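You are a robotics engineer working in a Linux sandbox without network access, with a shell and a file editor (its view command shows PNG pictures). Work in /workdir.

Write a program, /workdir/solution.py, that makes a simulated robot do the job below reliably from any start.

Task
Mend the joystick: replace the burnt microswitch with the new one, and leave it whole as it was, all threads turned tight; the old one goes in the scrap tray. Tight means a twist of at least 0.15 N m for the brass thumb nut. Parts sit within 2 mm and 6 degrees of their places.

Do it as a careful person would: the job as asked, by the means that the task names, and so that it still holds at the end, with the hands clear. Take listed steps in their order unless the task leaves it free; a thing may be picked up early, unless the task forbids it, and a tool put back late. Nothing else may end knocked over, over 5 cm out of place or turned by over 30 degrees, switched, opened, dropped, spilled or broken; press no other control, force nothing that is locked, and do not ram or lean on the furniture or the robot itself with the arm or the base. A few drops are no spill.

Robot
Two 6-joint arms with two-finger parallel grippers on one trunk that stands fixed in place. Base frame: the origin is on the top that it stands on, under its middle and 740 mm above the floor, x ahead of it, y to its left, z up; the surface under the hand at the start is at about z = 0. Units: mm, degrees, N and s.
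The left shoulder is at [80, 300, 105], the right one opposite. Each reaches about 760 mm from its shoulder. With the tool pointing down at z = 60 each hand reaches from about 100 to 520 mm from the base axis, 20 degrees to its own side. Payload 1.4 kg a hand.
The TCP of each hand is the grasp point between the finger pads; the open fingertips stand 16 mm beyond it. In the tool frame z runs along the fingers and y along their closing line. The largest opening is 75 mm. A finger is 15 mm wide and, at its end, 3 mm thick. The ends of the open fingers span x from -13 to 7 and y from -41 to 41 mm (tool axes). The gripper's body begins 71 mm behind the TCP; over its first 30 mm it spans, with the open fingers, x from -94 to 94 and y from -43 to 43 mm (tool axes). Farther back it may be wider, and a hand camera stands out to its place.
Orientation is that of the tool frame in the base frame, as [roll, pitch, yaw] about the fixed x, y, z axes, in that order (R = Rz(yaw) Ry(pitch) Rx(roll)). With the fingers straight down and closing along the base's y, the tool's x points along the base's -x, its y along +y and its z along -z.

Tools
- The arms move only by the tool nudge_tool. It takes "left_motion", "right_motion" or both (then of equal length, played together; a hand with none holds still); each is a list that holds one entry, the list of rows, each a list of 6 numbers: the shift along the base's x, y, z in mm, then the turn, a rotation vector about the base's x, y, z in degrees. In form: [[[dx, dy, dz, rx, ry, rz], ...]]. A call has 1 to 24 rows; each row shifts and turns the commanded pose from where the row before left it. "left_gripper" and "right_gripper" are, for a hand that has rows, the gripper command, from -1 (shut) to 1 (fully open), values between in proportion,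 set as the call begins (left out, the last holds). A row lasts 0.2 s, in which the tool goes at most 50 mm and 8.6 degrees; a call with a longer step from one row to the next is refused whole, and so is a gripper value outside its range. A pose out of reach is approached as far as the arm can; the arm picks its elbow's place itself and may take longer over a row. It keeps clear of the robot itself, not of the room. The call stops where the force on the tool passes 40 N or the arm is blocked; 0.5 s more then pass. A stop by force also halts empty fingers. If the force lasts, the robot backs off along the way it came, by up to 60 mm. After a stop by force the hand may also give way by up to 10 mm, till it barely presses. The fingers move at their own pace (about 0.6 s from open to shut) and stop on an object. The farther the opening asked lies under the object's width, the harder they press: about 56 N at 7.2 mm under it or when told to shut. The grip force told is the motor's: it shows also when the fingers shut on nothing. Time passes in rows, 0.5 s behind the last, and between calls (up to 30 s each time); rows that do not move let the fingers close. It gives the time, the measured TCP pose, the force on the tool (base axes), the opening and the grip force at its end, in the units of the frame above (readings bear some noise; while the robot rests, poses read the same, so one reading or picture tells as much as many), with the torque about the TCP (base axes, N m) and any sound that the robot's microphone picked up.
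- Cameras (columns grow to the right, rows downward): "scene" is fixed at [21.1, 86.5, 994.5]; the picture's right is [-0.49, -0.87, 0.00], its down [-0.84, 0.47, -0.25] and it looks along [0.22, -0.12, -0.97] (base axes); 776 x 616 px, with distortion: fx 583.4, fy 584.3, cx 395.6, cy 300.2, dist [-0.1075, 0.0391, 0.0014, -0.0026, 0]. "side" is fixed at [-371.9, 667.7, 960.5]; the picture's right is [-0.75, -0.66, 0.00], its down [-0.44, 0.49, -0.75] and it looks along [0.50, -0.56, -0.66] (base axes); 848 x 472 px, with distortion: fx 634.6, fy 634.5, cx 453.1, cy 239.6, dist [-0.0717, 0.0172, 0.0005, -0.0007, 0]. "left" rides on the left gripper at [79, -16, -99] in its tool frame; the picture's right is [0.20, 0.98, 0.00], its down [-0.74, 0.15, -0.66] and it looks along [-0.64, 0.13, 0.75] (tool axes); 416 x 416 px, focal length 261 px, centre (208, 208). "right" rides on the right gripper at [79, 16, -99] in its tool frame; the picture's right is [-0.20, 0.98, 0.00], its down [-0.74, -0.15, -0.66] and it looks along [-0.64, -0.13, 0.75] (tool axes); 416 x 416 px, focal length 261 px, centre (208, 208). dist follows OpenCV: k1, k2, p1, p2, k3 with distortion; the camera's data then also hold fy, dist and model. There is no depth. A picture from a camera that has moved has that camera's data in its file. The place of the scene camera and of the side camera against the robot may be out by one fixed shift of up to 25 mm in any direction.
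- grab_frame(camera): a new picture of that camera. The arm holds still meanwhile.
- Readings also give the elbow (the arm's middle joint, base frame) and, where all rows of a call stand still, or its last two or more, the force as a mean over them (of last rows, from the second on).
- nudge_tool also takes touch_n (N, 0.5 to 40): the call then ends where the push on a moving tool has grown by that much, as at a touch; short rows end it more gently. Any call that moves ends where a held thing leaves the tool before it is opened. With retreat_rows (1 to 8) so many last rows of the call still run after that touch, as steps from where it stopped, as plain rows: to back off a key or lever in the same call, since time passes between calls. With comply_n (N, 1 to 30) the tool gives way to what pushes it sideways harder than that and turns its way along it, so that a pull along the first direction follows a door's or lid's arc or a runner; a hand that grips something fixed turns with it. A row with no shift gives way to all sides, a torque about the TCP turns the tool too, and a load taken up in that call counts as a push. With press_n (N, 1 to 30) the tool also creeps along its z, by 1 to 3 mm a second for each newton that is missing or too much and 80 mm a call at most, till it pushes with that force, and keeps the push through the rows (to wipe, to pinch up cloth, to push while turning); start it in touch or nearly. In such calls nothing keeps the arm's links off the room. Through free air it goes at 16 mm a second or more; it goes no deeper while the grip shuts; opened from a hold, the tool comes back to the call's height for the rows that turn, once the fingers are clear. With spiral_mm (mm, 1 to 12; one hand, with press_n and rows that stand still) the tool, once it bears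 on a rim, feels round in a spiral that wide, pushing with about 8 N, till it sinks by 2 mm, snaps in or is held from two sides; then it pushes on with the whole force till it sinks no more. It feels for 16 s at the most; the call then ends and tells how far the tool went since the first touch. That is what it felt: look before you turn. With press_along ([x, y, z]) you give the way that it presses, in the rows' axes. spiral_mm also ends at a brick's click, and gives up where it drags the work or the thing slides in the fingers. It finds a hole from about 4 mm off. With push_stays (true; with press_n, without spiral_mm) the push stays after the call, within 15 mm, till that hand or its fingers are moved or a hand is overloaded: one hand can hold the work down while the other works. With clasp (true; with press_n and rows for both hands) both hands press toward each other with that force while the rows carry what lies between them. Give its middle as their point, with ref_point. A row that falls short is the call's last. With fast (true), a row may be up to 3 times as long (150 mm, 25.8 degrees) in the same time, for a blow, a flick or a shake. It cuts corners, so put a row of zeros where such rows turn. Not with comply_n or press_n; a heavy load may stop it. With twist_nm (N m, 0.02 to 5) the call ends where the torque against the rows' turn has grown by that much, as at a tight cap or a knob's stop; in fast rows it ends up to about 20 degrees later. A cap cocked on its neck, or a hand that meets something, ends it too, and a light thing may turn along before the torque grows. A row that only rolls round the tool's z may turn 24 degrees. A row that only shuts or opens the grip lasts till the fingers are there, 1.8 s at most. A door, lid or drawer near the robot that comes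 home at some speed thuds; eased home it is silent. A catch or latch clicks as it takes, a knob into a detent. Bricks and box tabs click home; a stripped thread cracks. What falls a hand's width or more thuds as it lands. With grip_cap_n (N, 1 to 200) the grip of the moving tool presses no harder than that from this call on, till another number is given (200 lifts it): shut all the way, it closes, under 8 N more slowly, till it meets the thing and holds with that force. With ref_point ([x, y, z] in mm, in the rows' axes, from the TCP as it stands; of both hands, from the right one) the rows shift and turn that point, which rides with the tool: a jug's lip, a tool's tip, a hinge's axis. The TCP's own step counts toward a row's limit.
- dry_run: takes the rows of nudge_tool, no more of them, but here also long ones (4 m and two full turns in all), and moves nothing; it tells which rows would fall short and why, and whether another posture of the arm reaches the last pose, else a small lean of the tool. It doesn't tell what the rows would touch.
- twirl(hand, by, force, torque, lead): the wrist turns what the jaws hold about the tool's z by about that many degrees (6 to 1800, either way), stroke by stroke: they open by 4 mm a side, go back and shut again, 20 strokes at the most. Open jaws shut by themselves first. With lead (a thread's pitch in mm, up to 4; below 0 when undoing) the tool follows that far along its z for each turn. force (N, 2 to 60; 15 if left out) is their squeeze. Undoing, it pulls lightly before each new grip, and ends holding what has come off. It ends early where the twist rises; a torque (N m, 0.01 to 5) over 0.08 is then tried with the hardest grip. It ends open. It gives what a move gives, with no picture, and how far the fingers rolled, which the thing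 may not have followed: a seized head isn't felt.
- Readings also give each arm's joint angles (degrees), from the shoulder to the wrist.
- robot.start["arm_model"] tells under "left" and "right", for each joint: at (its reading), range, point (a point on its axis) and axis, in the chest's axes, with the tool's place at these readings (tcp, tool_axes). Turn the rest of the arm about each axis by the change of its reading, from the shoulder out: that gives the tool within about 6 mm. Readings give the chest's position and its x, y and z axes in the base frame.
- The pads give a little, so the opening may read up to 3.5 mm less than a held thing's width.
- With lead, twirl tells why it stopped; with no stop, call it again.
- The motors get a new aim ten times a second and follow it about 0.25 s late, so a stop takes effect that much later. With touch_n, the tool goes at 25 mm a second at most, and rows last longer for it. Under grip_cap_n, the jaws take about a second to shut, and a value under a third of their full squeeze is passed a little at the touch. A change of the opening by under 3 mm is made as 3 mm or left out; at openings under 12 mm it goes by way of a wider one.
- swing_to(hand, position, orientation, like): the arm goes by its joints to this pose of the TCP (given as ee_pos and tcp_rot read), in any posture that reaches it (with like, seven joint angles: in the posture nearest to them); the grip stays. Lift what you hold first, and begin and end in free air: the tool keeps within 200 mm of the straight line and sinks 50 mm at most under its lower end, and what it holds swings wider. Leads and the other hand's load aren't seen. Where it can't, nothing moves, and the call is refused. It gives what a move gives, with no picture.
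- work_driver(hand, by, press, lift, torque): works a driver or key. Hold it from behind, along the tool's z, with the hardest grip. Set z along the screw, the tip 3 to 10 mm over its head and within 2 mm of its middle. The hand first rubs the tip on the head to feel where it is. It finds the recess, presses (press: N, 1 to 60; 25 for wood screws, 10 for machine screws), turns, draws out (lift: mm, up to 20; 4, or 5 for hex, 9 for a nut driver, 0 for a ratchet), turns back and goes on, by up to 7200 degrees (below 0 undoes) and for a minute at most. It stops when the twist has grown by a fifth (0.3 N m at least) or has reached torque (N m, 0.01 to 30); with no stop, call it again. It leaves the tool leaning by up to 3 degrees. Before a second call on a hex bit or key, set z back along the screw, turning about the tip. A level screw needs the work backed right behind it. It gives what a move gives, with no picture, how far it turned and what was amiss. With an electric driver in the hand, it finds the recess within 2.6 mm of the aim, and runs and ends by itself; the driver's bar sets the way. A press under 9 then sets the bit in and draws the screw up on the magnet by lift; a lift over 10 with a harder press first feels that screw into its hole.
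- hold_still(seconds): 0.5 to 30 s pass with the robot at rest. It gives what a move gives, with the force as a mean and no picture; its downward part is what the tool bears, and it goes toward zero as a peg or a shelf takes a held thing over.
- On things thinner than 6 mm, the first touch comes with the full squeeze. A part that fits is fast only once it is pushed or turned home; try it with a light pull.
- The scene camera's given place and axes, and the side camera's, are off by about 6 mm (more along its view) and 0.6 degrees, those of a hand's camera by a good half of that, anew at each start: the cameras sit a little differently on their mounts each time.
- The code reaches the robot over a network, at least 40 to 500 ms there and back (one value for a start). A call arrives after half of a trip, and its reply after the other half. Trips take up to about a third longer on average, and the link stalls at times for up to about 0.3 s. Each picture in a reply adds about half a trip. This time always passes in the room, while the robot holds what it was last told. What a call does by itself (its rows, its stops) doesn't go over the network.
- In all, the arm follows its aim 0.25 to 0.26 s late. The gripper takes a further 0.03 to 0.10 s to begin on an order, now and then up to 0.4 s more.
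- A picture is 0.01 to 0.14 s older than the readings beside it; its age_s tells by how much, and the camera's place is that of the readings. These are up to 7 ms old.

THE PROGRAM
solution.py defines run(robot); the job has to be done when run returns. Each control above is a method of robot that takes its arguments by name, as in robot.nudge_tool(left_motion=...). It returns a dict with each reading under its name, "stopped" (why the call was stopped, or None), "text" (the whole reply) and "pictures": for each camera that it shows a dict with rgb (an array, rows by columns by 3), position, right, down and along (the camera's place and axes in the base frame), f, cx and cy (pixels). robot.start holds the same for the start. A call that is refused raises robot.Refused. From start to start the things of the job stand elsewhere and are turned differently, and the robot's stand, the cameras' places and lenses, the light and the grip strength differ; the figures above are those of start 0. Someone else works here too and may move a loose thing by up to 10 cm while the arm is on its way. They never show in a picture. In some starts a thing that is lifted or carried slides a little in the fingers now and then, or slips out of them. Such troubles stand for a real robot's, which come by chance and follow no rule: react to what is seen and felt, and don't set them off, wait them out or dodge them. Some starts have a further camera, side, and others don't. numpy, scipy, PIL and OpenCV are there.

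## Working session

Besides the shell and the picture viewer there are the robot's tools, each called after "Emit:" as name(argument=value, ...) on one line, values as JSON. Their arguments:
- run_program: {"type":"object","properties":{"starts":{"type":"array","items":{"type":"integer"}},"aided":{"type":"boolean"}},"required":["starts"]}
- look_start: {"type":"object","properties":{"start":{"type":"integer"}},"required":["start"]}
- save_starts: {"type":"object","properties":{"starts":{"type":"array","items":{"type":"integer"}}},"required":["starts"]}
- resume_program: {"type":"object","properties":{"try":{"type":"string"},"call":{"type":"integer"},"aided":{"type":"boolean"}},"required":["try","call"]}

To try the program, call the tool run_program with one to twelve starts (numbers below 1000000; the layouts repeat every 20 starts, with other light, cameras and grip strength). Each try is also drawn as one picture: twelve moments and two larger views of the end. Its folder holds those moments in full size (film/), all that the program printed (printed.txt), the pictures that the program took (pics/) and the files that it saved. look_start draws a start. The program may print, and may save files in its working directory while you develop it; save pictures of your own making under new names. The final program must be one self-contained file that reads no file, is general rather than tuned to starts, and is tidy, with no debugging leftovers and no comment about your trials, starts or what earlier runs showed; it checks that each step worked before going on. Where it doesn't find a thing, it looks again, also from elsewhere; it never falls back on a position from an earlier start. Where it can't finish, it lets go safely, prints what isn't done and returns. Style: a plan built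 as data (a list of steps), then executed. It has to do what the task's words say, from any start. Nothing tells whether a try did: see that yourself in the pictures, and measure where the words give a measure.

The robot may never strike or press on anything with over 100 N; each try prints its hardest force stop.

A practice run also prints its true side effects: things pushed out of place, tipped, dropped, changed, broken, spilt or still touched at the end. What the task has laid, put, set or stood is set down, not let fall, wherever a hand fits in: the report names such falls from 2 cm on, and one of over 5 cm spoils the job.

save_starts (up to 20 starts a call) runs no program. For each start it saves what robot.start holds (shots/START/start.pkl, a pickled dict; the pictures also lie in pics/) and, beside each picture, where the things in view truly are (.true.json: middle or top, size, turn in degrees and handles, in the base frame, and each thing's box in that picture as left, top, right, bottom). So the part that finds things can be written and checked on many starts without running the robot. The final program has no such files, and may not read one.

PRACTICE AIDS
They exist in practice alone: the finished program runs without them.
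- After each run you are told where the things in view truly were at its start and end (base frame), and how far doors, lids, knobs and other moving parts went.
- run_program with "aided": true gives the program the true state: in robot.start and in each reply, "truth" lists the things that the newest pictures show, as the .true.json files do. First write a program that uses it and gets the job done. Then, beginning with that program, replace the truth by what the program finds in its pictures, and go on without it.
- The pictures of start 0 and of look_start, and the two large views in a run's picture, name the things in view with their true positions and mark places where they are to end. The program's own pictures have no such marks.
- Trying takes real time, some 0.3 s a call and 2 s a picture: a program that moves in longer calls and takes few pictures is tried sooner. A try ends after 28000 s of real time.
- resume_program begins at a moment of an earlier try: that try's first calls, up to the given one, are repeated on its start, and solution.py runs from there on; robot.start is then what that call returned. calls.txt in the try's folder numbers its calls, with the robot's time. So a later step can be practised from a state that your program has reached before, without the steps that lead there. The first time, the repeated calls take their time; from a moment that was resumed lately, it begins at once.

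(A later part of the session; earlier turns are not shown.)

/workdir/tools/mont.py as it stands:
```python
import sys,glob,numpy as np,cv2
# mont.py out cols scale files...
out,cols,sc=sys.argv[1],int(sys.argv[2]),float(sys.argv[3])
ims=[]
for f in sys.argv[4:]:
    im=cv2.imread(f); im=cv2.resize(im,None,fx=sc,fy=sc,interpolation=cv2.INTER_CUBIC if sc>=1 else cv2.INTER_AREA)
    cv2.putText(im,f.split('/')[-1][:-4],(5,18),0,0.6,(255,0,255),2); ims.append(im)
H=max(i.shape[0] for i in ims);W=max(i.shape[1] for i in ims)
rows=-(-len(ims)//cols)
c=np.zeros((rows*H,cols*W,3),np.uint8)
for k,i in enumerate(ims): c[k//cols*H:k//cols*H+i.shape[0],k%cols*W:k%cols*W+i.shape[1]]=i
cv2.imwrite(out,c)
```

View /workdir/out/m.png

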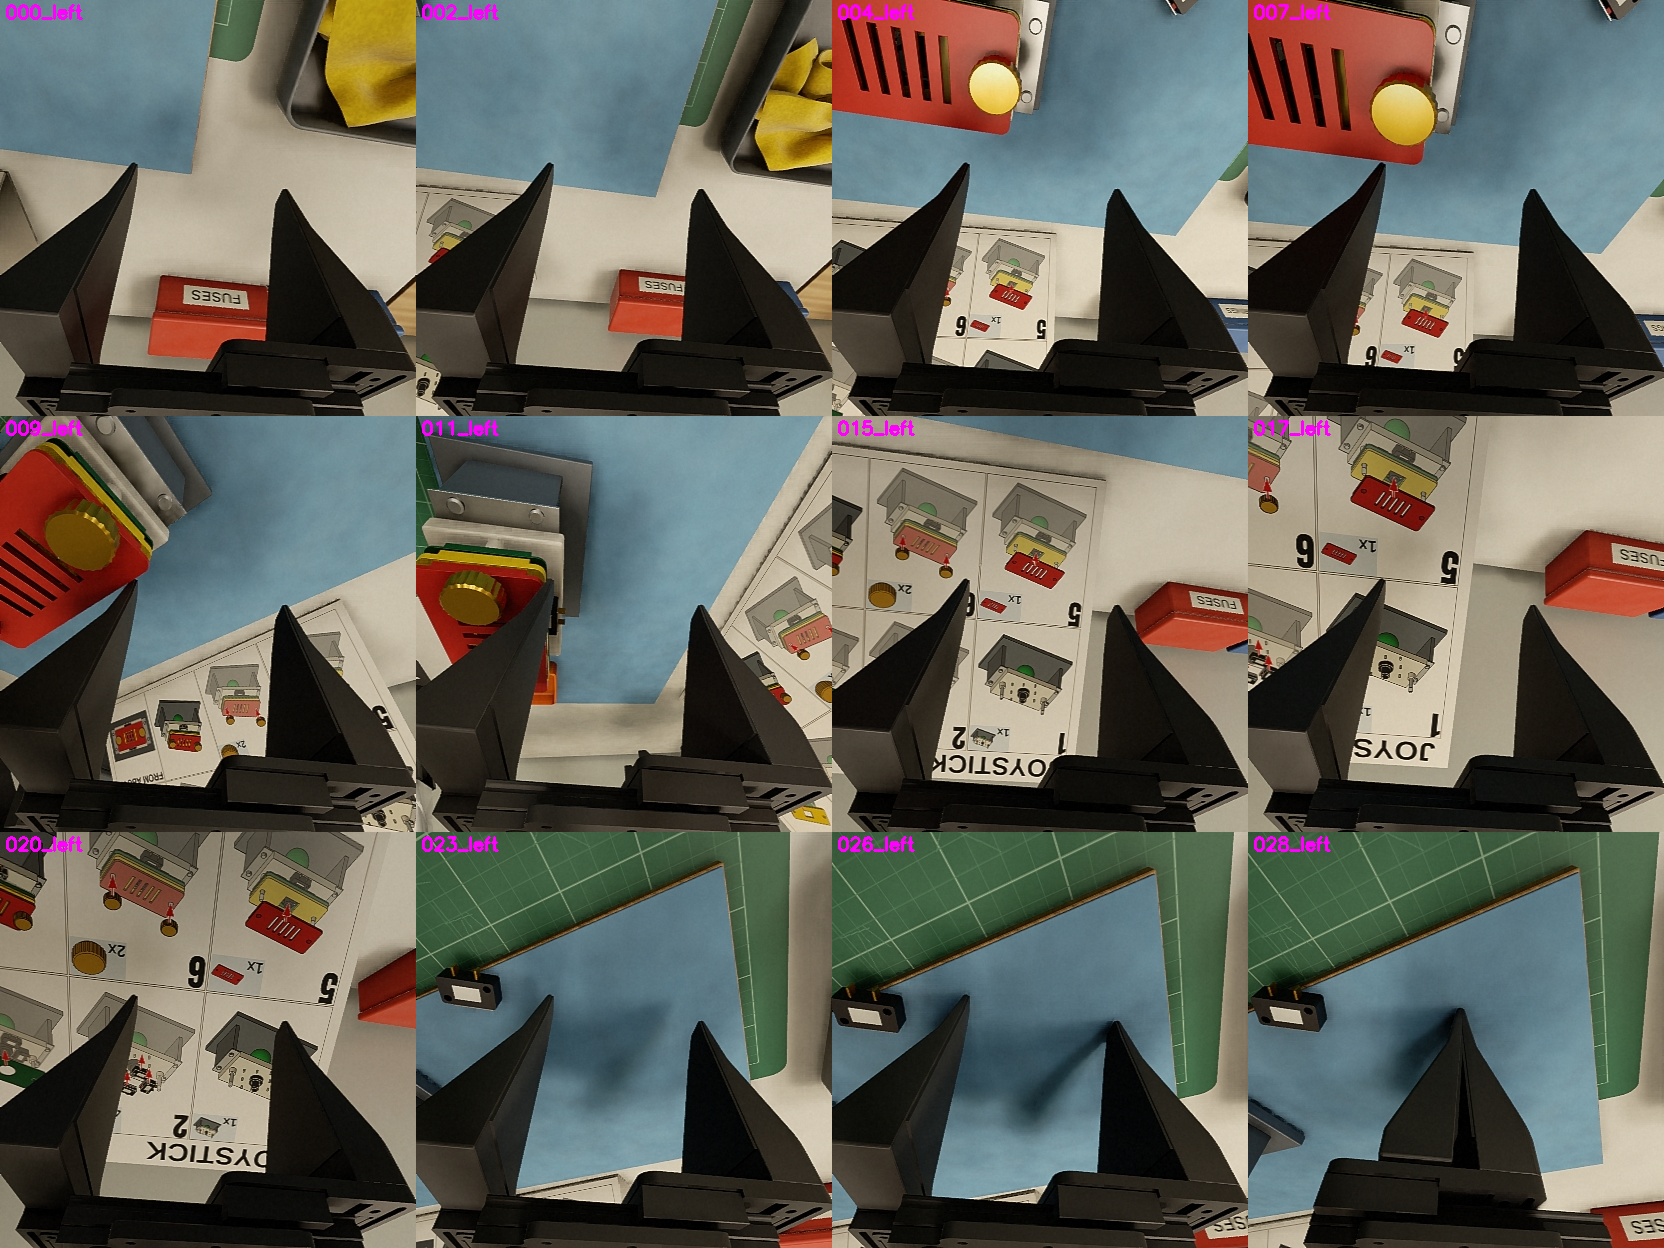

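```bash
cd /workdir; cat > tools/kin0.py <<'E'
import pickle,numpy as np
from scipy.spatial.transform import Rotation as Rot
np.set_printoptions(precision=2,suppress=True,linewidth=200)
class Arm:
    def __init__(s,start,h):
        m=start['arm_model'][h]; k=[0,1,3,4,5,6]
        s.at=np.array(m['at'])[k]; s.rng=np.array(m['range'])[k]
        s.pt=np.array(m['point'])[k]+start['chest position']; s.ax=np.array(m['axis'])[k]; s.ax/=np.linalg.norm(s.ax,axis=1)[:,None]
        s.T0=np.eye(4); s.T0[:3,3]=np.array(m['tcp'])+start['chest position']; s.T0[:3,:3]=Rot.from_matrix(np.array(m['tool_axes']).T).as_matrix()
    def fk(s,q,jac=False):
        T=np.eye(4); A=[];P=[]
        for i in range(6):
            A.append(T[:3,:3]@s.ax[i]); P.append(T[:3,:3]@s.pt[i]+T[:3,3])
            E=np.eye(4); E[:3,:3]=Rot.from_rotvec(s.ax[i]*(q[i]-s.at[i]),degrees=True).as_matrix(); E[:3,3]=s.pt[i]-E[:3,:3]@s.pt[i]
            T=T@E
        T=T@s.T0
        if not jac: return T
        A=np.array(A);P=np.array(P)
        return T,np.vstack([np.cross(A,T[:3,3]-P).T*np.pi/180,A.T])
    def ik(s,T,q):
        q=np.array(q,float)
        for _ in range(40):
            F,J=s.fk(q,True)
            e=np.r_[T[:3,3]-F[:3,3],Rot.from_matrix(T[:3,:3]@F[:3,:3].T).as_rotvec(degrees=True)]
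            if np.abs(e).max()<1e-3: break
            d=np.linalg.solve(J.T@J+1e-4*np.eye(6),J.T@e); d*=min(1,20/np.abs(d).max()); q+=d
        return q
def TT(p,yaw,tilt=0):
    T=np.eye(4); T[:3,3]=p; T[:3,:3]=Rot.from_euler('z',yaw,degrees=True).as_matrix()@np.diag([-1.,1,-1]); return T
if __name__=='__main__':
    st=pickle.load(open('shots/0/start.pkl','rb'))
    a=Arm(st,'left')
    L=pickle.load(open('/workdir/runs/002_start0/log.pkl','rb'))
    for r in L:
        if 'left_ee_pos' in r:
            q=np.array(r['left_joint angles'])[[0,1,3,4,5,6]]; T=a.fk(q)
            print(T[:3,3]-r['left_ee_pos'],(Rot.from_matrix(T[:3,:3])*Rot.from_euler('xyz',r['left_tcp_rot'],degrees=True).inv()).as_rotvec(degrees=True))
    for rr in [100,130,160,200,240,280,310,340,370,400,440]:
        out=[]
        for z in [20,60,100,120,140,150,160,170,180]:
            q=a.ik(TT([60+rr,300,z],0),a.at); out.append(q[3])
        print(rr,np.array(out), q)
E
python3 tools/kin0.py
```

```text
[-0.01  0.26 -0.25] [0.06 0.07 0.  ]
[-0.24  0.24 -0.05] [ 0.    0.01 -0.  ]
[ 0.08  0.17 -0.09] [-0.   -0.04 -0.  ]
[-0.01 -0.13  0.15] [0.02 0.07 0.01]
[ 0.14 -0.11 -0.02] [-0.06 -0.02 -0.03]
[-0.13 -0.17  0.02] [ 0.03 -0.01  0.  ]
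[0.18 0.23 0.78] [-0.03 -0.12  0.1 ]
[-0.07  0.15  0.09] [-0.01  0.01 -0.01]
[ 0.12 -0.41  0.5 ] [-0.1  -0.01  0.03]
[0.06 0.38 0.25] [ 0.07 -0.04  0.1 ]
[-0.38 -0.01  0.16] [ 0.04  0.01 -0.1 ]
[-0.05  0.17 -0.02] [-0.05 -0.04 -0.  ]
[-0.19  0.03  0.08] [0.02 0.07 0.  ]
100 [57.06 67.77 77.23 81.64 85.92 88.02 90.1  92.17 94.24] [  0.02 -26.02 111.79  94.24  90.     0.02]
130 [53.68 64.34 73.97 78.51 82.94 85.11 87.27 89.42 91.57] [  0.01 -19.74 108.18  91.57  90.     0.01]
160 [51.66 62.05 71.67 76.27 80.77 82.99 85.21 87.41 89.62] [  0.01 -13.43 103.81  89.62  90.     0.01]
200 [50.68 60.56 69.98 74.57 79.11 81.37 83.63 85.9  88.17] [ 0.01 -4.94 96.78 88.17 90.    0.01]
240 [51.28 60.6  69.75 74.29 78.84 81.12 83.42 85.73 88.07] [ 0.01  3.73 88.2  88.07 90.    0.01]
280 [53.17 62.   70.9  75.4  79.97 82.29 84.64 87.03 89.47] [ 0.01 12.8  77.74 89.47 90.    0.01]
310 [55.38 63.91 72.67 77.19 81.82 84.21 86.64 89.14 91.72] [ 0.01 20.15 68.14 91.72 90.    0.01]
340 [58.26 66.59 75.33 79.93 84.75 87.26 89.87 92.6  95.48] [ 0.01 28.48 56.06 95.48 90.    0.01]
370 [ 61.93  70.18  79.12  83.97  89.23  92.08  95.15  98.52 102.4 ] [  0.01  39.41  38.2  102.4   90.     0.01]
400 [ 66.61  75.05  84.69  90.35  97.23 101.79 111.07 102.02 121.82] [  0.    61.98  -3.93 121.82  90.     0.  ]
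440 [ 75.68  85.94  94.23 113.98 115.79 116.67 117.53 118.38 119.21] [  0.    64.36  -3.93 119.21  90.     0.  ]
```

```bash
cd /workdir; mkdir -p dev; cat > dev/x_base.py <<'E'
import numpy as np, pickle, os, time, sys
sys.path.insert(0,'/workdir/tools')
from kin0 import Arm
from scipy.spatial.transform import Rotation as Rot
np.set_printoptions(precision=2,suppress=True,linewidth=200)
K=[0,1,3,4,5,6]
def pose(r,h):
    T=np.eye(4); T[:3,3]=r[h+'_ee_pos']; T[:3,:3]=Rot.from_euler('xyz',r[h+'_tcp_rot'],degrees=True).as_matrix(); return T
def TT(p,yaw,pitch=0,h=None,out=0):
    T=np.eye(4); T[:3,3]=p
    R=Rot.from_euler('z',yaw,degrees=True).as_matrix()@Rot.from_euler('y',-pitch,degrees=True).as_matrix()@np.diag([-1.,1,-1])
    if out:
        d=np.array(p[:2])-[60,300 if h=='left' else -300]; d/=np.linalg.norm(d)
        R=Rot.from_rotvec(np.array([d[1],-d[0],0])*out,degrees=True).as_matrix()@R
    T[:3,:3]=R; return T
def diff(A,B): return np.r_[A[:3,3]-B[:3,3],Rot.from_matrix(A[:3,:3]@B[:3,:3].T).as_rotvec(degrees=True)]
class X:
    def __init__(s,robot):
        s.robot=robot; s.r=robot.start; s.log=[]
        s.arm={h:Arm(robot.start,h) for h in ('left','right')}
        s.cmd={h:pose(s.r,h) for h in ('left','right')}
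    def q(s,h): return s.arm[h].ik(pose(s.r,h),np.array(s.r[h+'_joint angles'])[K])
    def go(s,h,T,g=None,joint=True,step=30,rest=0,**kw):
        a=s.arm[h]; q0=a.ik(s.cmd[h],s.q(h)); q1=a.ik(T,q0)
        if (q1<a.rng[:,0]+1).any() or (q1>a.rng[:,1]-1).any() or np.abs(diff(a.fk(q1),T)).max()>.1:
            print('UNREACHABLE',h,T[:3,3],q1); return None
        d=diff(T,s.cmd[h]); n=int(min(24-rest,max(np.ceil(np.linalg.norm(d[:3])/step),np.ceil(np.linalg.norm(d[3:])/7),1)))
        P=[s.cmd[h]]+[a.fk(q0+(q1-q0)*(k+1)/n) for k in range(n-1)]+[T]
        rows=[diff(P[k+1],P[k]).tolist() for k in range(n)] if joint else [(d/n).tolist()]*n
        rows+=[[0]*6]*rest
        kw[h+'_motion']=[rows]
        if g is not None: kw[h+'_gripper']=g
        t=time.time(); s.r=r=s.robot.nudge_tool(**kw); s.cmd[h]=T
        r['cmd']=T; r['h']=h; s.log.append(r)
        print('go',h,T[:3,3],'err',diff(pose(r,h),T),'dq',s.q(h)-q1,'F',r[h+'_contact_force'],r[h+'_ft_torque'],r['stopped'],s.extra(r),r['time_s'],round(time.time()-t,1))
        return r
    def extra(s,r):
        return [l for l in r['text'].split('\n') if not any(l.startswith(k) for k in ['left_','right_','time','chest','taken','left joints','right joints'])]
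    def look(s,c):
        r=s.robot.grab_frame(camera=c); r['state']=s.r; s.log.append(r); return r
    def save(s): pickle.dump(s.log,open('log.pkl','wb'))
E
cat dev/x_base.py > solution.py; cat >> solution.py <<'E'
def run(robot):
    x=X(robot); L='left';R='right'
    x.go(L,TT([330,200,200],-30,0,L,15))
    for p,yaw,pitch in [([260,20,200],-50,15),([250,-10,190],-90,20),([250,0,175],-70,15),([230,60,165],-60,5),([248,40,162],-45,0),([290,20,190],-20,20),([240,100,150],-90,25),([240,140,110],-90,40),([200,100,150],-45,35)]:
        if x.go(L,TT(p,yaw,pitch)): x.look(L)
    # small moves
    T=TT([248,130,140],-45); x.go(L,T)
    for ax in range(3):
        for d in [1,1,1,1,2,2,-1,-1,-1,-1,-1,-1,-1,-1]:
            T=T.copy(); T[ax,3]+=d; x.go(L,T)
    x.go(L,T,rest=10)
    # gripper seen from the other hand
    x.go(L,TT([330,150,120],0,0))
    x.go(R,TT([330,-150,200],60,30)); 
    if x.go(R,TT([340,-50,190],90,50)): x.look(R)
    x.go(L,TT([330,150,120],-90,0)); x.look(R); x.look('side'); x.look('scene')
    x.go(L,TT([330,150,120],-90,0),-1); x.look(R); x.look('side')
    x.go(L,TT([330,250,120],-45,0),1)
    for p,yaw,pitch in [([260,-40,200],50,15),([250,-10,190],90,20),([240,-100,160],90,25),([248,-55,162],45,0),([200,-70,190],30,25),([170,-40,170],10,35)]:
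        if x.go(R,TT(p,yaw,pitch)): x.look(R)
    x.save()
E
```

```text
(no output)
```

Emit:
run_program(starts=[0])

```text
start 0: the program crashed; ended at 0 s after 0 calls; force stops 0; side effects: none; picture: runs/003_start0/film.png
truly, at the start (base frame, mm): microswitch middle [195.0, 153.0, 15.0], turned 58.0 degrees; link board middle [248.0, -10.0, 101.0], turned -90.0 degrees; gate plate middle [248.0, -10.0, 109.0], turned -90.0 degrees; dust guard middle [248.0, -10.0, 118.0], turned -90.0 degrees; brass thumb nut middle [248.0, 35.0, 128.0], turned -90.0 degrees; brass thumb nut middle [248.0, -55.0, 128.0], turned -90.0 degrees; burnt microswitch middle [222.0, -10.0, 93.0], turned 90.0 degrees; scrap tray top [240.0, -225.0, 14.0], turned -90.0 degrees; duster middle [299.0, 435.0, 23.0], its own corners [[287.0, 523.0, 25.0], [280.0, 437.0, 5.0], [260.0, 379.0, 10.0], [378.0, 436.0, 6.0]], 19% lying open; scrap tray middle [240.0, -225.0, 21.0], turned -90.0 degrees; rag tub middle [290.0, 435.0, 20.0], turned -90.0 degrees; joystick leaflet middle [581.0, -85.0, 133.0], turned -87.0 degrees; fuses case middle [667.0, 342.0, 32.0], turned -92.0 degrees; joystick kit board middle [320.0, -10.0, 5.0], turned -90.0 degrees; arcade joystick middle [248.0, -10.0, 70.0], turned -90.0 degrees; springs case middle [660.0, 510.0, 32.0], turned -87.0 degrees
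truly, at the end (base frame, mm): microswitch middle [195.0, 153.0, 15.0], turned 58.0 degrees; link board middle [248.0, -10.0, 101.0], turned -90.0 degrees; gate plate middle [248.0, -10.0, 109.0], turned -90.0 degrees; dust guard middle [248.0, -10.0, 118.0], turned -90.0 degrees; brass thumb nut middle [248.0, 35.0, 128.0], turned -90.0 degrees; brass thumb nut middle [248.0, -55.0, 128.0], turned -90.0 degrees; burnt microswitch middle [222.0, -10.0, 93.0], turned 90.0 degrees; scrap tray top [240.0, -225.0, 14.0], turned -90.0 degrees; duster middle [299.0, 435.0, 23.0], its own corners [[287.0, 523.0, 25.0], [280.0, 437.0, 5.0], [260.0, 379.0, 10.0], [378.0, 436.0, 6.0]], 19% lying open; scrap tray middle [240.0, -225.0, 21.0], turned -90.0 degrees; rag tub middle [290.0, 435.0, 20.0], turned -90.0 degrees; joystick leaflet middle [581.0, -85.0, 133.0], turned -87.0 degrees; fuses case middle [667.0, 342.0, 32.0], turned -92.0 degrees; joystick kit board middle [320.0, -10.0, 5.0], turned -90.0 degrees; arcade joystick middle [248.0, -10.0, 70.0], turned -90.0 degrees; springs case middle [660.0, 510.0, 32.0], turned -87.0 degrees
Traceback (most recent call last):
  File "solution.py", line 44, in run
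    x.go(L,TT([330,200,200],-30,0,L,15))
           ~~^^^^^^^^^^^^^^^^^^^^^^^^^^
  File "solution.py", line 13, in TT
    d=np.array(p[:2])-[60,300 if h=='left' else -300]; d/=np.linalg.norm(d)
                                                       ^^^^^^^^^^^^^^^^^^^^
numpy._core._exceptions._UFuncOutputCastingError: Cannot cast ufunc 'divide' output from dtype('float64') to dtype('int64') with casting rule 'same_kind'
```

```bash
cd /workdir; sed -i 's/d=np.array(p\[:2\])-/d=np.array(p[:2],float)-/' dev/x_base.py solution.py; cat > tools/mock.py <<'E'
import pickle,sys,runpy,numpy as np,os
sys.path.insert(0,'/workdir/tools')
from kin0 import Arm
from scipy.spatial.transform import Rotation as Rot
K=[0,1,3,4,5,6]
class Mock:
    class Refused(Exception): pass
    def __init__(s,n):
        s.start=pickle.load(open(f'/workdir/shots/{n}/start.pkl','rb')); s.r=dict(s.start)
        s.arm={h:Arm(s.start,h) for h in('left','right')}
        s.q={h:s.arm[h].at.copy() for h in s.arm}; s.T={h:s.arm[h].T0.copy() for h in s.arm}
    def nudge_tool(s,**k):
        r=dict(s.r); r['pictures']={}
        for h in s.arm:
            if h+'_motion' in k:
                rows=k[h+'_motion'][0]; assert 1<=len(rows)<=24
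                for w in rows:
                    w=np.array(w,float); assert np.linalg.norm(w[:3])<=50 and (np.linalg.norm(w[3:])<=8.6),w
                    s.T[h][:3,3]+=w[:3]; s.T[h][:3,:3]=Rot.from_rotvec(w[3:],degrees=True).as_matrix()@s.T[h][:3,:3]
                    s.q[h]=s.arm[h].ik(s.T[h],s.q[h])
                r[h+'_ee_pos']=s.T[h][:3,3].round(1).tolist(); r[h+'_tcp_rot']=Rot.from_matrix(s.T[h][:3,:3]).as_euler('xyz',degrees=True).round(1).tolist()
                r[h+'_joint angles']=np.insert(s.q[h],2,0).round(1).tolist()
        s.r=r; return r
    def grab_frame(s,camera): return {'pictures':{camera:s.start['pictures'][camera]},'text':'taken','stopped':None}
    def __getattr__(s,n): return lambda **k: dict(s.r)
os.makedirs('/tmp/mock',exist_ok=True); os.chdir('/tmp/mock')
runpy.run_path('/workdir/solution.py')['run'](Mock(int(sys.argv[1]) if len(sys.argv)>1 else 0))
E
python3 tools/mock.py | grep -v '^go' 
```

```text
UNREACHABLE left [248.  40. 162.] [53.04 21.69 70.22 88.1  90.    8.04]
```

```bash
cd /workdir; sed -i 's/(\[248,40,162\],-45,0)/([248,40,163],-45,4)/' solution.py; python3 tools/mock.py | grep -v '^go'
```

```text
(no output)
```

Emit:
run_program(starts=[0], aided=true)

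```text
start 0: the program ran to its end; ended at 92 s after 87 calls; force stops 0; side effects: none; picture: runs/004_start0/film.png
truly, at the start (base frame, mm): microswitch middle [195.0, 153.0, 15.0], turned 58.0 degrees; link board middle [248.0, -10.0, 101.0], turned -90.0 degrees; gate plate middle [248.0, -10.0, 109.0], turned -90.0 degrees; dust guard middle [248.0, -10.0, 118.0], turned -90.0 degrees; brass thumb nut middle [248.0, 35.0, 128.0], turned -90.0 degrees; brass thumb nut middle [248.0, -55.0, 128.0], turned -90.0 degrees; burnt microswitch middle [222.0, -10.0, 93.0], turned 90.0 degrees; scrap tray top [240.0, -225.0, 14.0], turned -90.0 degrees; duster middle [299.0, 435.0, 23.0], its own corners [[287.0, 523.0, 25.0], [280.0, 437.0, 5.0], [260.0, 379.0, 10.0], [378.0, 436.0, 6.0]], 19% lying open; scrap tray middle [240.0, -225.0, 21.0], turned -90.0 degrees; rag tub middle [290.0, 435.0, 20.0], turned -90.0 degrees; joystick leaflet middle [581.0, -85.0, 133.0], turned -87.0 degrees; fuses case middle [667.0, 342.0, 32.0], turned -92.0 degrees; joystick kit board middle [320.0, -10.0, 5.0], turned -90.0 degrees; arcade joystick middle [248.0, -10.0, 70.0], turned -90.0 degrees; springs case middle [660.0, 510.0, 32.0], turned -87.0 degrees
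truly, at the end (base frame, mm): microswitch middle [195.0, 153.0, 15.0], turned 58.0 degrees; microswitch middle [248.0, -36.0, 93.0], turned -180.0 degrees; microswitch middle [248.0, 16.0, 93.0], turned 0.0 degrees; link board middle [248.0, -10.0, 101.0], turned -90.0 degrees; gate plate middle [248.0, -10.0, 109.0], turned -90.0 degrees; dust guard middle [248.0, -10.0, 118.0], turned -90.0 degrees; brass thumb nut middle [248.0, 35.0, 128.0], turned -90.0 degrees; brass thumb nut middle [248.0, -55.0, 128.0], turned -90.0 degrees; burnt microswitch middle [222.0, -10.0, 93.0], turned 90.0 degrees; scrap tray top [240.0, -225.0, 14.0], turned -90.0 degrees; arcade joystick middle [248.0, -10.0, 70.0], turned -90.0 degrees; duster middle [299.0, 435.0, 23.0], its own corners [[287.0, 523.0, 25.0], [280.0, 437.0, 5.0], [260.0, 379.0, 10.0], [378.0, 436.0, 6.0]], 19% lying open; rag tub middle [290.0, 435.0, 20.0], turned -90.0 degrees; joystick kit board middle [320.0, -10.0, 5.0], turned -90.0 degrees; scrap tray middle [240.0, -225.0, 21.0], turned -90.0 degrees; fuses case middle [667.0, 342.0, 32.0], turned -92.0 degrees
0.5, 1.0] [0.01, 0.01, -0.01] None [] 58.9 1.4
go left [248. 130. 141.] err [ 1.3   1.1   3.7  -0.21 -0.64  0.2 ] dq [-0.2  -0.46 -0.44  0.29  0.27 -0.  ] F [-0.7, -0.4, -0.1] [-0.03, -0.02, -0.02] None [] 60.0 1.8
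go left [248. 130. 140.] err [ 1.    1.4   2.9  -0.14 -0.57  0.2 ] dq [-0.2  -0.48 -0.22  0.19  0.28 -0.  ] F [-0.1, 0.4, 0.8] [0.02, -0.02, -0.01] None [] 60.9 1.2
go left [248. 130. 140.] err [ 1.    1.3   2.8  -0.14 -0.57  0.2 ] dq [-0.19 -0.46 -0.22  0.16  0.28  0.01] F [-0.4, -0.2, 0.0] [0.03, 0.0, -0.03] None [] 63.8 4.4
go left [330. 150. 120.] err [-3.2  1.   0.6  0.2 -0.1 -0.5] dq [ 0.24 -0.72  0.78 -0.06  0.22 -0.25] F [-1.2, 1.5, -0.7] [-0.02, 0.0, 0.03] None [] 66.1 4.3
go right [ 330. -150.  200.] err [ 1.7  -2.   -0.1  -0.43  0.45 -0.9 ] dq [-0.29  0.58 -0.67  0.54  0.45  0.49] F [0.9, 0.3, 1.2] [0.02, 0.04, -0.02] None [] 68.8 4.4
go right [340. -50. 190.] err [ 0.8  -2.5   4.   -0.   -0.19 -0.73] dq [-0.32 -0.46 -0.37  0.38  0.28  0.42] F [-0.4, 0.7, 0.4] [-0.04, 0.02, -0.02] None [] 70.7 2.7
go left [330. 150. 120.] err [ 0.3  0.2 -2.3  0.4  0.2  0.5] dq [ 0.01  0.48  0.   -0.08  0.2   0.51] F [1.7, -1.1, 0.0] [-0.03, 0.01, -0.02] None [] 74.3 4.5
go left [330. 150. 120.] err [ 0.3  0.4 -2.4  0.4  0.3  0.4] dq [-0.04  0.51 -0.02 -0.01  0.15  0.36] F [0.3, 0.4, -0.1] [0.03, 0.02, 0.0] None [] 76.5 2.3
go left [330. 250. 120.] err [ 1.1   0.2  -1.5   0.5   0.21 -0.4 ] dq [ 0.19  0.5  -0.15 -0.02  0.42 -0.21] F [0.0, -0.3, 0.1] [0.01, -0.01, 0.0] None [] 79.2 3.0
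go right [260. -40. 200.] err [ 0.2  -0.9   0.6   0.34  0.09  0.18] dq [-0.27 -0.31  0.25 -0.15 -0.39 -0.36] F [-0.6, -1.5, -1.1] [0.02, 0.01, 0.04] None [] 81.5 3.8
go right [250. -10. 190.] err [ 1.1  -2.1   3.1  -0.   -0.38 -0.54] dq [-0.18 -0.3  -0.35  0.39  0.4   0.26] F [-0.1, -0.1, 1.2] [-0.02, 0.02, -0.04] None [] 83.7 2.4
go right [ 240. -100.  160.] err [-0.1  -0.1  -0.3  -0.7   0.09 -0.26] dq [ 0.32  0.41 -0.39  0.39  0.6   0.44] F [1.1, 0.8, 0.6] [-0.03, 0.02, -0.03] None [] 85.5 1.9
go right [248. -55. 162.] err [-0.4  -0.6   0.4   0.42 -0.14 -0.1 ] dq [-0.09 -0.58  0.61 -0.45 -0.15  0.01] F [-0.3, -1.2, 0.2] [0.03, 0.02, 0.01] None [] 88.2 3.6
go right [200. -70. 190.] err [ 0.6   0.7   0.1  -0.02  0.22  0.24] dq [-0.2   0.27 -0.27  0.04 -0.33 -0.35] F [1.0, 0.6, 1.4] [-0.05, 0.03, 0.02] None [] 90.1 2.4
go right [170. -40. 170.] err [1.3  1.7  3.7  0.81 0.14 0.27] dq [-0.42 -0.3  -0.5  -0.33 -0.47 -0.7 ] F [0.3, -0.4, 0.6] [0.0, 0.04, 0.02] None [] 91.9 2.2
```

```bash
cd /workdir; cat runs/004_start0/printed.txt | sed 's/  */ /g' | cut -c1-210;  python3 tools/mont.py out/m.png 4 1 $(ls runs/004_start0/pics/*_left.png runs/004_start0/pics/*_right.png | grep -v 000_)
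```

```text
go left [330. 200. 200.] err [ 0.6 -0.9 -0.3 -0.23 0.34 0.44] dq [-0.08 0.41 -0.38 0.21 -0.23 0.43] F [-0.3, 0.6, -0.2] [-0.01, -0.03, 0.04] None [] 1.8 3.3
go left [260. 20. 200.] err [-0.3 1.2 0.6 -0.15 -0.13 0. ] dq [-0.07 -0.45 0.44 -0.2 -0. -0.07] F [0.4, -1.2, 1.4] [0.03, -0.01, -0.02] None [] 4.1 2.8
go left [250. -10. 190.] err [ 1.4 2.7 2.5 -0.1 -0.19 0.77] dq [-0.35 -0.43 -0.02 0.19 0.22 0.37] F [-0.2, 0.7, -0.8] [0.01, -0.02, 0.0] None [] 6.3 2.9
go left [250. 0. 175.] err [ 0.6 1.1 3.6 -0.56 -0.2 -0.3 ] dq [-0.24 -0.53 -0.11 0.09 -0.27 -0.49] F [0.1, 0.5, -0.2] [-0.02, 0.01, -0.04] None [] 7.9 1.6
go left [230. 60. 165.] err [ 0.5 -3.2 -2. -0.23 0.21 -0.73] dq [ 0.15 0.51 -0.16 -0.42 -0.36 -0.54] F [1.7, -1.4, 1.8] [0.01, 0.0, -0.03] None [] 9.5 2.4
go left [248. 40. 163.] err [-1.8 -0.4 -0.2 -0.35 -0.07 -0.41] dq [ 0.24 -0.51 0.69 -0.51 -0.17 -0.17] F [-1.6, 1.7, -1.9] [0.0, 0.01, -0.04] None [] 11.1 1.3
go left [290. 20. 190.] err [-1.7 0.6 -6.1 0.98 1.02 -0.3 ] dq [ 0.05 0.69 0.38 0.31 -0.26 -0.19] F [0.8, -2.0, 0.8] [0.01, -0.02, 0.0] None [] 13.1 2.0
go left [240. 100. 150.] err [ 0.6 -0.9 -0.1 0.5 0.18 0.32] dq [ 0.24 0.6 -0.56 0.29 0.39 0.48] F [1.7, -1.1, 0.9] [0.04, 0.01, 0.01] None [] 16.3 3.6
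go left [240. 140. 110.] err [ 0.9 -0.7 1.5 0.6 0.23 0.11] dq [ 0.42 0.58 -0.89 0.54 0.59 0.43] F [0.9, -0.9, 0.6] [0.08, 0.03, 0.0] None [] 17.9 1.8
go left [200. 100. 150.] err [-1.9 2.6 -5.1 0.97 0.73 -0.09] dq [-0.05 0.24 0.57 0.38 -0.17 -0.05] F [-0.7, 0.7, -0.7] [0.01, 0.04, 0.0] None [] 20.3 3.7
go left [248. 130. 140.] err [-1.5 1. -0.3 0. -0.42 0.2 ] dq [ 0.19 -0.67 0.76 -0.39 0.29 0.39] F [-0.9, 0.8, -0.9] [-0.01, -0.01, 0.02] None [] 22.3 2.3
go left [249. 130. 140.] err [-1.9 0.7 -0.8 0. -0.42 0.3 ] dq [ 0.27 -0.7 0.9 -0.51 0.29 0.57] F [-1.3, 0.5, -1.2] [0.0, -0.01, 0.01] None [] 23.2 1.1
go left [250. 130. 140.] err [-0.9 1.2 -0.5 -0.07 -0.5 0.3 ] dq [ 0.06 -0.7 0.82 -0.53 0.28 0.36] F [-1.3, 0.8, -1.4] [0.02, 0.02, -0.01] None [] 24.1 2.0
go left [251. 130. 140.] err [-1.8 1. -0.8 0. -0.42 0.3 ] dq [ 0.21 -0.73 0.94 -0.52 0.29 0.51] F [-0.9, 1.0, -0.5] [0.0, -0.02, 0.01] None [] 25.0 0.9
go left [252. 130. 140.] err [-1.2 1.1 -0.2 -0.07 -0.5 0.3 ] dq [ 0.11 -0.73 0.79 -0.47 0.28 0.41] F [-1.2, 0.4, -0.6] [0.0, -0.03, 0.02] None [] 25.9 1.1
go left [254. 130. 140.] err [-1.1 1.2 -0.6 -0.07 -0.5 0.4 ] dq [ 0.07 -0.74 0.89 -0.57 0.28 0.47] F [-0.7, 0.5, -0.5] [-0.03, 0.01, 0.01] None [] 26.8 1.1
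go left [256. 130. 140.] err [-2.1 0.6 -0.7 -0.07 -0.5 0.3 ] dq [ 0.29 -0.82 1. -0.6 0.28 0.59] F [-0.8, 0.6, -1.0] [-0.02, 0.01, -0.03] None [] 27.7 1.2
go left [255. 130. 140.] err [-1.2 0.6 0.2 -0.07 -0.5 0.3 ] dq [ 0.18 -0.66 0.62 -0.38 0.28 0.48] F [-0.4, 0.7, -0.8] [0.0, -0.03, 0.01] None [] 28.6 1.2
go left [254. 130. 140.] err [-0.2 0.5 0.2 -0.07 -0.5 0.3 ] dq [ 0.07 -0.48 0.42 -0.36 0.28 0.37] F [-1.1, 0.0, 0.0] [0.01, -0.04, -0.03] None [] 29.6 2.1
go left [253. 130. 140.] err [ 0.5 0.2 0.2 -0.07 -0.5 0.3 ] dq [ 0.02 -0.32 0.24 -0.34 0.28 0.32] F [-0.2, -0.3, 0.1] [0.02, 0.0, 0.0] None [] 30.5 2.9
go left [252. 130. 140.] err [ 1.5 0.2 0.2 -0.07 -0.5 0.3 ] dq [-0.11 -0.16 0.06 -0.32 0.28 0.19] F [1.0, -0.8, -0.1] [0.0, 0.0, 0.02] None [] 31.4 1.2
go left [251. 130. 140.] err [ 2.4 -0.2 0.3 -0.07 -0.5 0.2 ] dq [-0.15 0.05 -0.19 -0.27 0.28 0.05] F [0.1, -0.4, 1.2] [-0.02, -0.04, 0.01] None [] 32.3 1.4
go left [250. 130. 140.] err [ 2.7 -0.2 0. -0.07 -0.5 0.1 ] dq [-0.18 0.09 -0.17 -0.34 0.28 -0.08] F [1.1, -0.3, 1.2] [-0.01, 0.02, 0.02] None [] 33.2 1.4
go left [249. 130. 140.] err [ 3.8 -0.2 -0.1 -0.07 -0.5 0.1 ] dq [-0.32 0.27 -0.34 -0.34 0.28 -0.22] F [0.0, -1.3, -0.6] [0.01, -0.03, -0.04] None [] 34.2 1.2
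go left [248. 130. 140.] err [ 3.6 -0.1 -0.9 0.14 -0.28 0.2 ] dq [-0.32 0.49 -0.35 -0.25 0.3 -0.12] F [0.8, 0.2, 0.4] [0.04, -0.04, 0.0] None [] 35.1 2.0
go left [248. 131. 140.] err [ 3.7 -0.7 -0.9 0.14 -0.28 0.2 ] dq [-0.24 0.59 -0.47 -0.24 0.3 -0.04] F [1.3, -2.0, 0.8] [0.01, 0.01, 0.0] None [] 36.0 1.0
go left [248. 132. 140.] err [ 2.2 -0.6 -1. 0.14 -0.28 0.2 ] dq [-0.06 0.33 -0.16 -0.29 0.3 0.14] F [0.5, -0.3, -0.1] [0.01, -0.03, -0.04] None [] 36.9 0.9
go left [248. 133. 140.] err [ 2.2 -0.2 -0.9 0.14 -0.28 0.4 ] dq [-0.15 0.28 -0.12 -0.27 0.3 0.25] F [0.7, -1.1, 1.5] [0.02, -0.02, 0.05] None [] 37.8 0.9
go left [248. 134. 140.] err [ 1.9 -1.3 -1. 0.21 -0.21 0.4 ] dq [ 0.05 0.48 -0.3 -0.2 0.3 0.45] F [0.8, 0.4, 1.0] [0.04, 0.0, -0.02] None [] 38.7 1.1
go left [248. 136. 140.] err [ 1.7 -1.6 -0.9 0.21 -0.21 0.3 ] dq [ 0.14 0.49 -0.33 -0.18 0.3 0.44] F [1.4, -1.2, 0.5] [0.01, -0.02, -0.01] None [] 39.6 1.0
go left [248. 138. 140.] err [ 1.3 -1.2 -0.9 0.21 -0.21 0.3 ] dq [ 0.13 0.36 -0.19 -0.19 0.3 0.43] F [0.8, -1.9, 0.8] [0.0, 0.0, 0.05] None [] 40.5 2.2
go left [248. 137. 140.] err [ 1.3 -0.4 -1. 0.21 -0.21 0.3 ] dq [ 0.01 0.25 -0.04 -0.22 0.3 0.31] F [0.5, -0.7, 0.2] [-0.01, -0.01, 0.04] None [] 41.4 1.2
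go left [248. 136. 140.] err [ 0.9 0.1 -0.8 0.21 -0.21 0.2 ] dq [ 0.01 0.11 0.06 -0.19 0.3 0.21] F [1.0, -0.5, -0.1] [0.03, 0.04, 0.0] None [] 42.4 1.0
go left [248. 135. 140.] err [ 0.8 1. -0.9 0.21 -0.21 0.2 ] dq [-0.11 -0.04 0.25 -0.22 0.3 0.09] F [-1.2, -0.2, -0.1] [-0.03, 0.03, -0.06] None [] 43.3 1.1
go left [248. 134. 140.] err [ 0.4 1.6 -0.8 0.21 -0.21 0.2 ] dq [-0.14 -0.19 0.39 -0.21 0.3 0.06] F [-0.1, -0.6, 0.0] [0.0, -0.02, -0.01] None [] 44.3 1.5
go left [248. 133. 140.] err [ 0. 2.2 -1. 0.21 -0.21 0.2 ] dq [-0.18 -0.34 0.6 -0.27 0.3 0.02] F [-0.7, 1.0, -0.5] [0.03, -0.01, 0.01] None [] 45.2 1.1
go left [248. 132. 140.] err [-0.2 2.7 -1.1 0.21 -0.21 0.2 ] dq [-0.22 -0.45 0.74 -0.31 0.3 -0.02] F [0.4, 0.2, -1.0] [0.02, 0.01, -0.01] None [] 46.1 2.1
go left [248. 131. 140.] err [-0.1 3.1 -0.5 0.14 -0.28 0.2 ] dq [-0.3 -0.58 0.73 -0.26 0.29 -0.1 ] F [0.1, 0.0, -1.2] [0.0, -0.01, 0.0] None [] 47.0 1.3
go left [248. 130. 140.] err [-0.2 3.7 -0.7 0.14 -0.28 0.2 ] dq [-0.37 -0.69 0.89 -0.32 0.3 -0.17] F [-0.5, -0.4, -0.9] [0.01, 0.02, -0.01] None [] 47.9 1.1
go left [248. 130. 141.] err [ 0. 3. -0.8 0. -0.42 0.2 ] dq [-0.3 -0.73 0.94 -0.51 0.29 -0.1 ] F [-0.9, 0.8, -1.1] [-0.01, -0.02, -0.01] None [] 48.8 1.1
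go left [248. 130. 142.] err [ 0.2 2.8 -0.2 -0.07 -0.5 0.2 ] dq [-0.3 -0.76 0.81 -0.46 0.28 -0.1 ] F [-0.6, 0.6, -0.7] [0.02, 0.0, 0.01] None [] 49.7 1.0
go left [248. 130. 143.] err [ 0.7 2.3 -0.9 -0.07 -0.5 0.2 ] dq [-0.29 -0.61 0.81 -0.61 0.28 -0.09] F [-0.7, 0.6, -0.7] [-0.04, -0.03, 0.04] None [] 50.6 1.0
go left [248. 130. 144.] err [ 0.5 2.5 -1.3 -0.07 -0.5 0.2 ] dq [-0.29 -0.68 0.97 -0.71 0.28 -0.09] F [-0.2, 0.9, -0.6] [0.0, -0.01, 0.0] None [] 51.5 2.2
go left [248. 130. 146.] err [ 0.6 2.4 -0.3 -0.07 -0.5 0.2 ] dq [-0.29 -0.64 0.7 -0.47 0.28 -0.09] F [-0.7, 1.0, -0.6] [0.04, 0.0, 0.01] None [] 52.5 1.3
go left [248. 130. 148.] err [ 0.6 2.2 -0.7 -0.07 -0.5 0.2 ] dq [-0.26 -0.61 0.77 -0.56 0.28 -0.06] F [-0.1, 1.4, -0.7] [0.0, -0.04, -0.03] None [] 53.4 1.5
go left [248. 130. 147.] err [ 0.6 2. 0.3 -0.14 -0.57 0.2 ] dq [-0.24 -0.66 0.57 -0.42 0.28 -0.04] F [0.1, 1.1, 0.1] [0.0, 0.0, 0.0] None [] 54.3 1.4
go left [248. 130. 146.] err [ 0.7 1.9 1.2 -0.14 -0.57 0.2 ] dq [-0.24 -0.61 0.31 -0.21 0.28 -0.04] F [-0.3, 0.2, 0.0] [0.04, 0.0, 0.0] None [] 55.2 1.6
go left [248. 130. 145.] err [ 0.8 1.8 2.2 -0.14 -0.57 0.2 ] dq [-0.23 -0.57 0.03 0.02 0.28 -0.03] F [-0.3, 0.3, 0.2] [0.01, 0.03, 0.0] None [] 56.1 1.4
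go left [248. 130. 144.] err [ 1.2 1.5 2.9 -0.21 -0.64 0.1 ] dq [-0.23 -0.54 -0.17 0.1 0.27 -0.13] F [0.3, -0.2, 1.0] [0.01, -0.02, 0.01] None [] 57.0 2.4
go left [248. 130. 143.] err [ 0.8 1.7 2.5 -0.14 -0.57 0.2 ] dq [-0.22 -0.55 -0.05 0.09 0.28 -0.02] F [1.2, 0.3, 0.4] [0.04, 0.01, -0.02] None [] 57.9 1.4
go left [248. 130. 142.] err [ 1. 1.5 3.4 -0.21 -0.64 0.2 ] dq [-0.22 -0.57 -0.25 0.21 0.27 -0.02] F [-0.1, -0.5, 1.0] [0.01, 0.01, -0.01] None [] 58.9 1.4
go left [248. 130. 141.] err [ 1.3 1.1 3.7 -0.21 -0.64 0.2 ] dq [-0.2 -0.46 -0.44 0.29 0.27 -0. ] F [-0.7, -0.4, -0.1] [-0.03, -0.02, -0.02] None [] 60.0 1.8
go left [248. 130. 140.] err [ 1. 1.4 2.9 -0.14 -0.57 0.2 ] dq [-0.2 -0.48 -0.22 0.19 0.28 -0. ] F [-0.1, 0.4, 0.8] [0.02, -0.02, -0.01] None [] 60.9 1.2
go left [248. 130. 140.] err [ 1. 1.3 2.8 -0.14 -0.57 0.2 ] dq [-0.19 -0.46 -0.22 0.16 0.28 0.01] F [-0.4, -0.2, 0.0] [0.03, 0.0, -0.03] None [] 63.8 4.4
go left [330. 150. 120.] err [-3.2 1. 0.6 0.2 -0.1 -0.5] dq [ 0.24 -0.72 0.78 -0.06 0.22 -0.25] F [-1.2, 1.5, -0.7] [-0.02, 0.0, 0.03] None [] 66.1 4.3
go right [ 330. -150. 200.] err [ 1.7 -2. -0.1 -0.43 0.45 -0.9 ] dq [-0.29 0.58 -0.67 0.54 0.45 0.49] F [0.9, 0.3, 1.2] [0.02, 0.04, -0.02] None [] 68.8 4.4
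go right [340. -50. 190.] err [ 0.8 -2.5 4. -0. -0.19 -0.73] dq [-0.32 -0.46 -0.37 0.38 0.28 0.42] F [-0.4, 0.7, 0.4] [-0.04, 0.02, -0.02] None [] 70.7 2.7
go left [330. 150. 120.] err [ 0.3 0.2 -2.3 0.4 0.2 0.5] dq [ 0.01 0.48 0. -0.08 0.2 0.51] F [1.7, -1.1, 0.0] [-0.03, 0.01, -0.02] None [] 74.3 4.5
go left [330. 150. 120.] err [ 0.3 0.4 -2.4 0.4 0.3 0.4] dq [-0.04 0.51 -0.02 -0.01 0.15 0.36] F [0.3, 0.4, -0.1] [0.03, 0.02, 0.0] None [] 76.5 2.3
go left [330. 250. 120.] err [ 1.1 0.2 -1.5 0.5 0.21 -0.4 ] dq [ 0.19 0.5 -0.15 -0.02 0.42 -0.21] F [0.0, -0.3, 0.1] [0.01, -0.01, 0.0] None [] 79.2 3.0
go right [260. -40. 200.] err [ 0.2 -0.9 0.6 0.34 0.09 0.18] dq [-0.27 -0.31 0.25 -0.15 -0.39 -0.36] F [-0.6, -1.5, -1.1] [0.02, 0.01, 0.04] None [] 81.5 3.8
go right [250. -10. 190.] err [ 1.1 -2.1 3.1 -0. -0.38 -0.54] dq [-0.18 -0.3 -0.35 0.39 0.4 0.26] F [-0.1, -0.1, 1.2] [-0.02, 0.02, -0.04] None [] 83.7 2.4
go right [ 240. -100. 160.] err [-0.1 -0.1 -0.3 -0.7 0.09 -0.26] dq [ 0.32 0.41 -0.39 0.39 0.6 0.44] F [1.1, 0.8, 0.6] [-0.03, 0.02, -0.03] None [] 85.5 1.9
go right [248. -55. 162.] err [-0.4 -0.6 0.4 0.42 -0.14 -0.1 ] dq [-0.09 -0.58 0.61 -0.45 -0.15 0.01] F [-0.3, -1.2, 0.2] [0.03, 0.02, 0.01] None [] 88.2 3.6
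go right [200. -70. 190.] err [ 0.6 0.7 0.1 -0.02 0.22 0.24] dq [-0.2 0.27 -0.27 0.04 -0.33 -0.35] F [1.0, 0.6, 1.4] [-0.05, 0.03, 0.02] None [] 90.1 2.4
go right [170. -40. 170.] err [1.3 1.7 3.7 0.81 0.14 0.27] dq [-0.42 -0.3 -0.5 -0.33 -0.47 -0.7 ] F [0.3, -0.4, 0.6] [0.0, 0.04, 0.02] None [] 91.9 2.2
```

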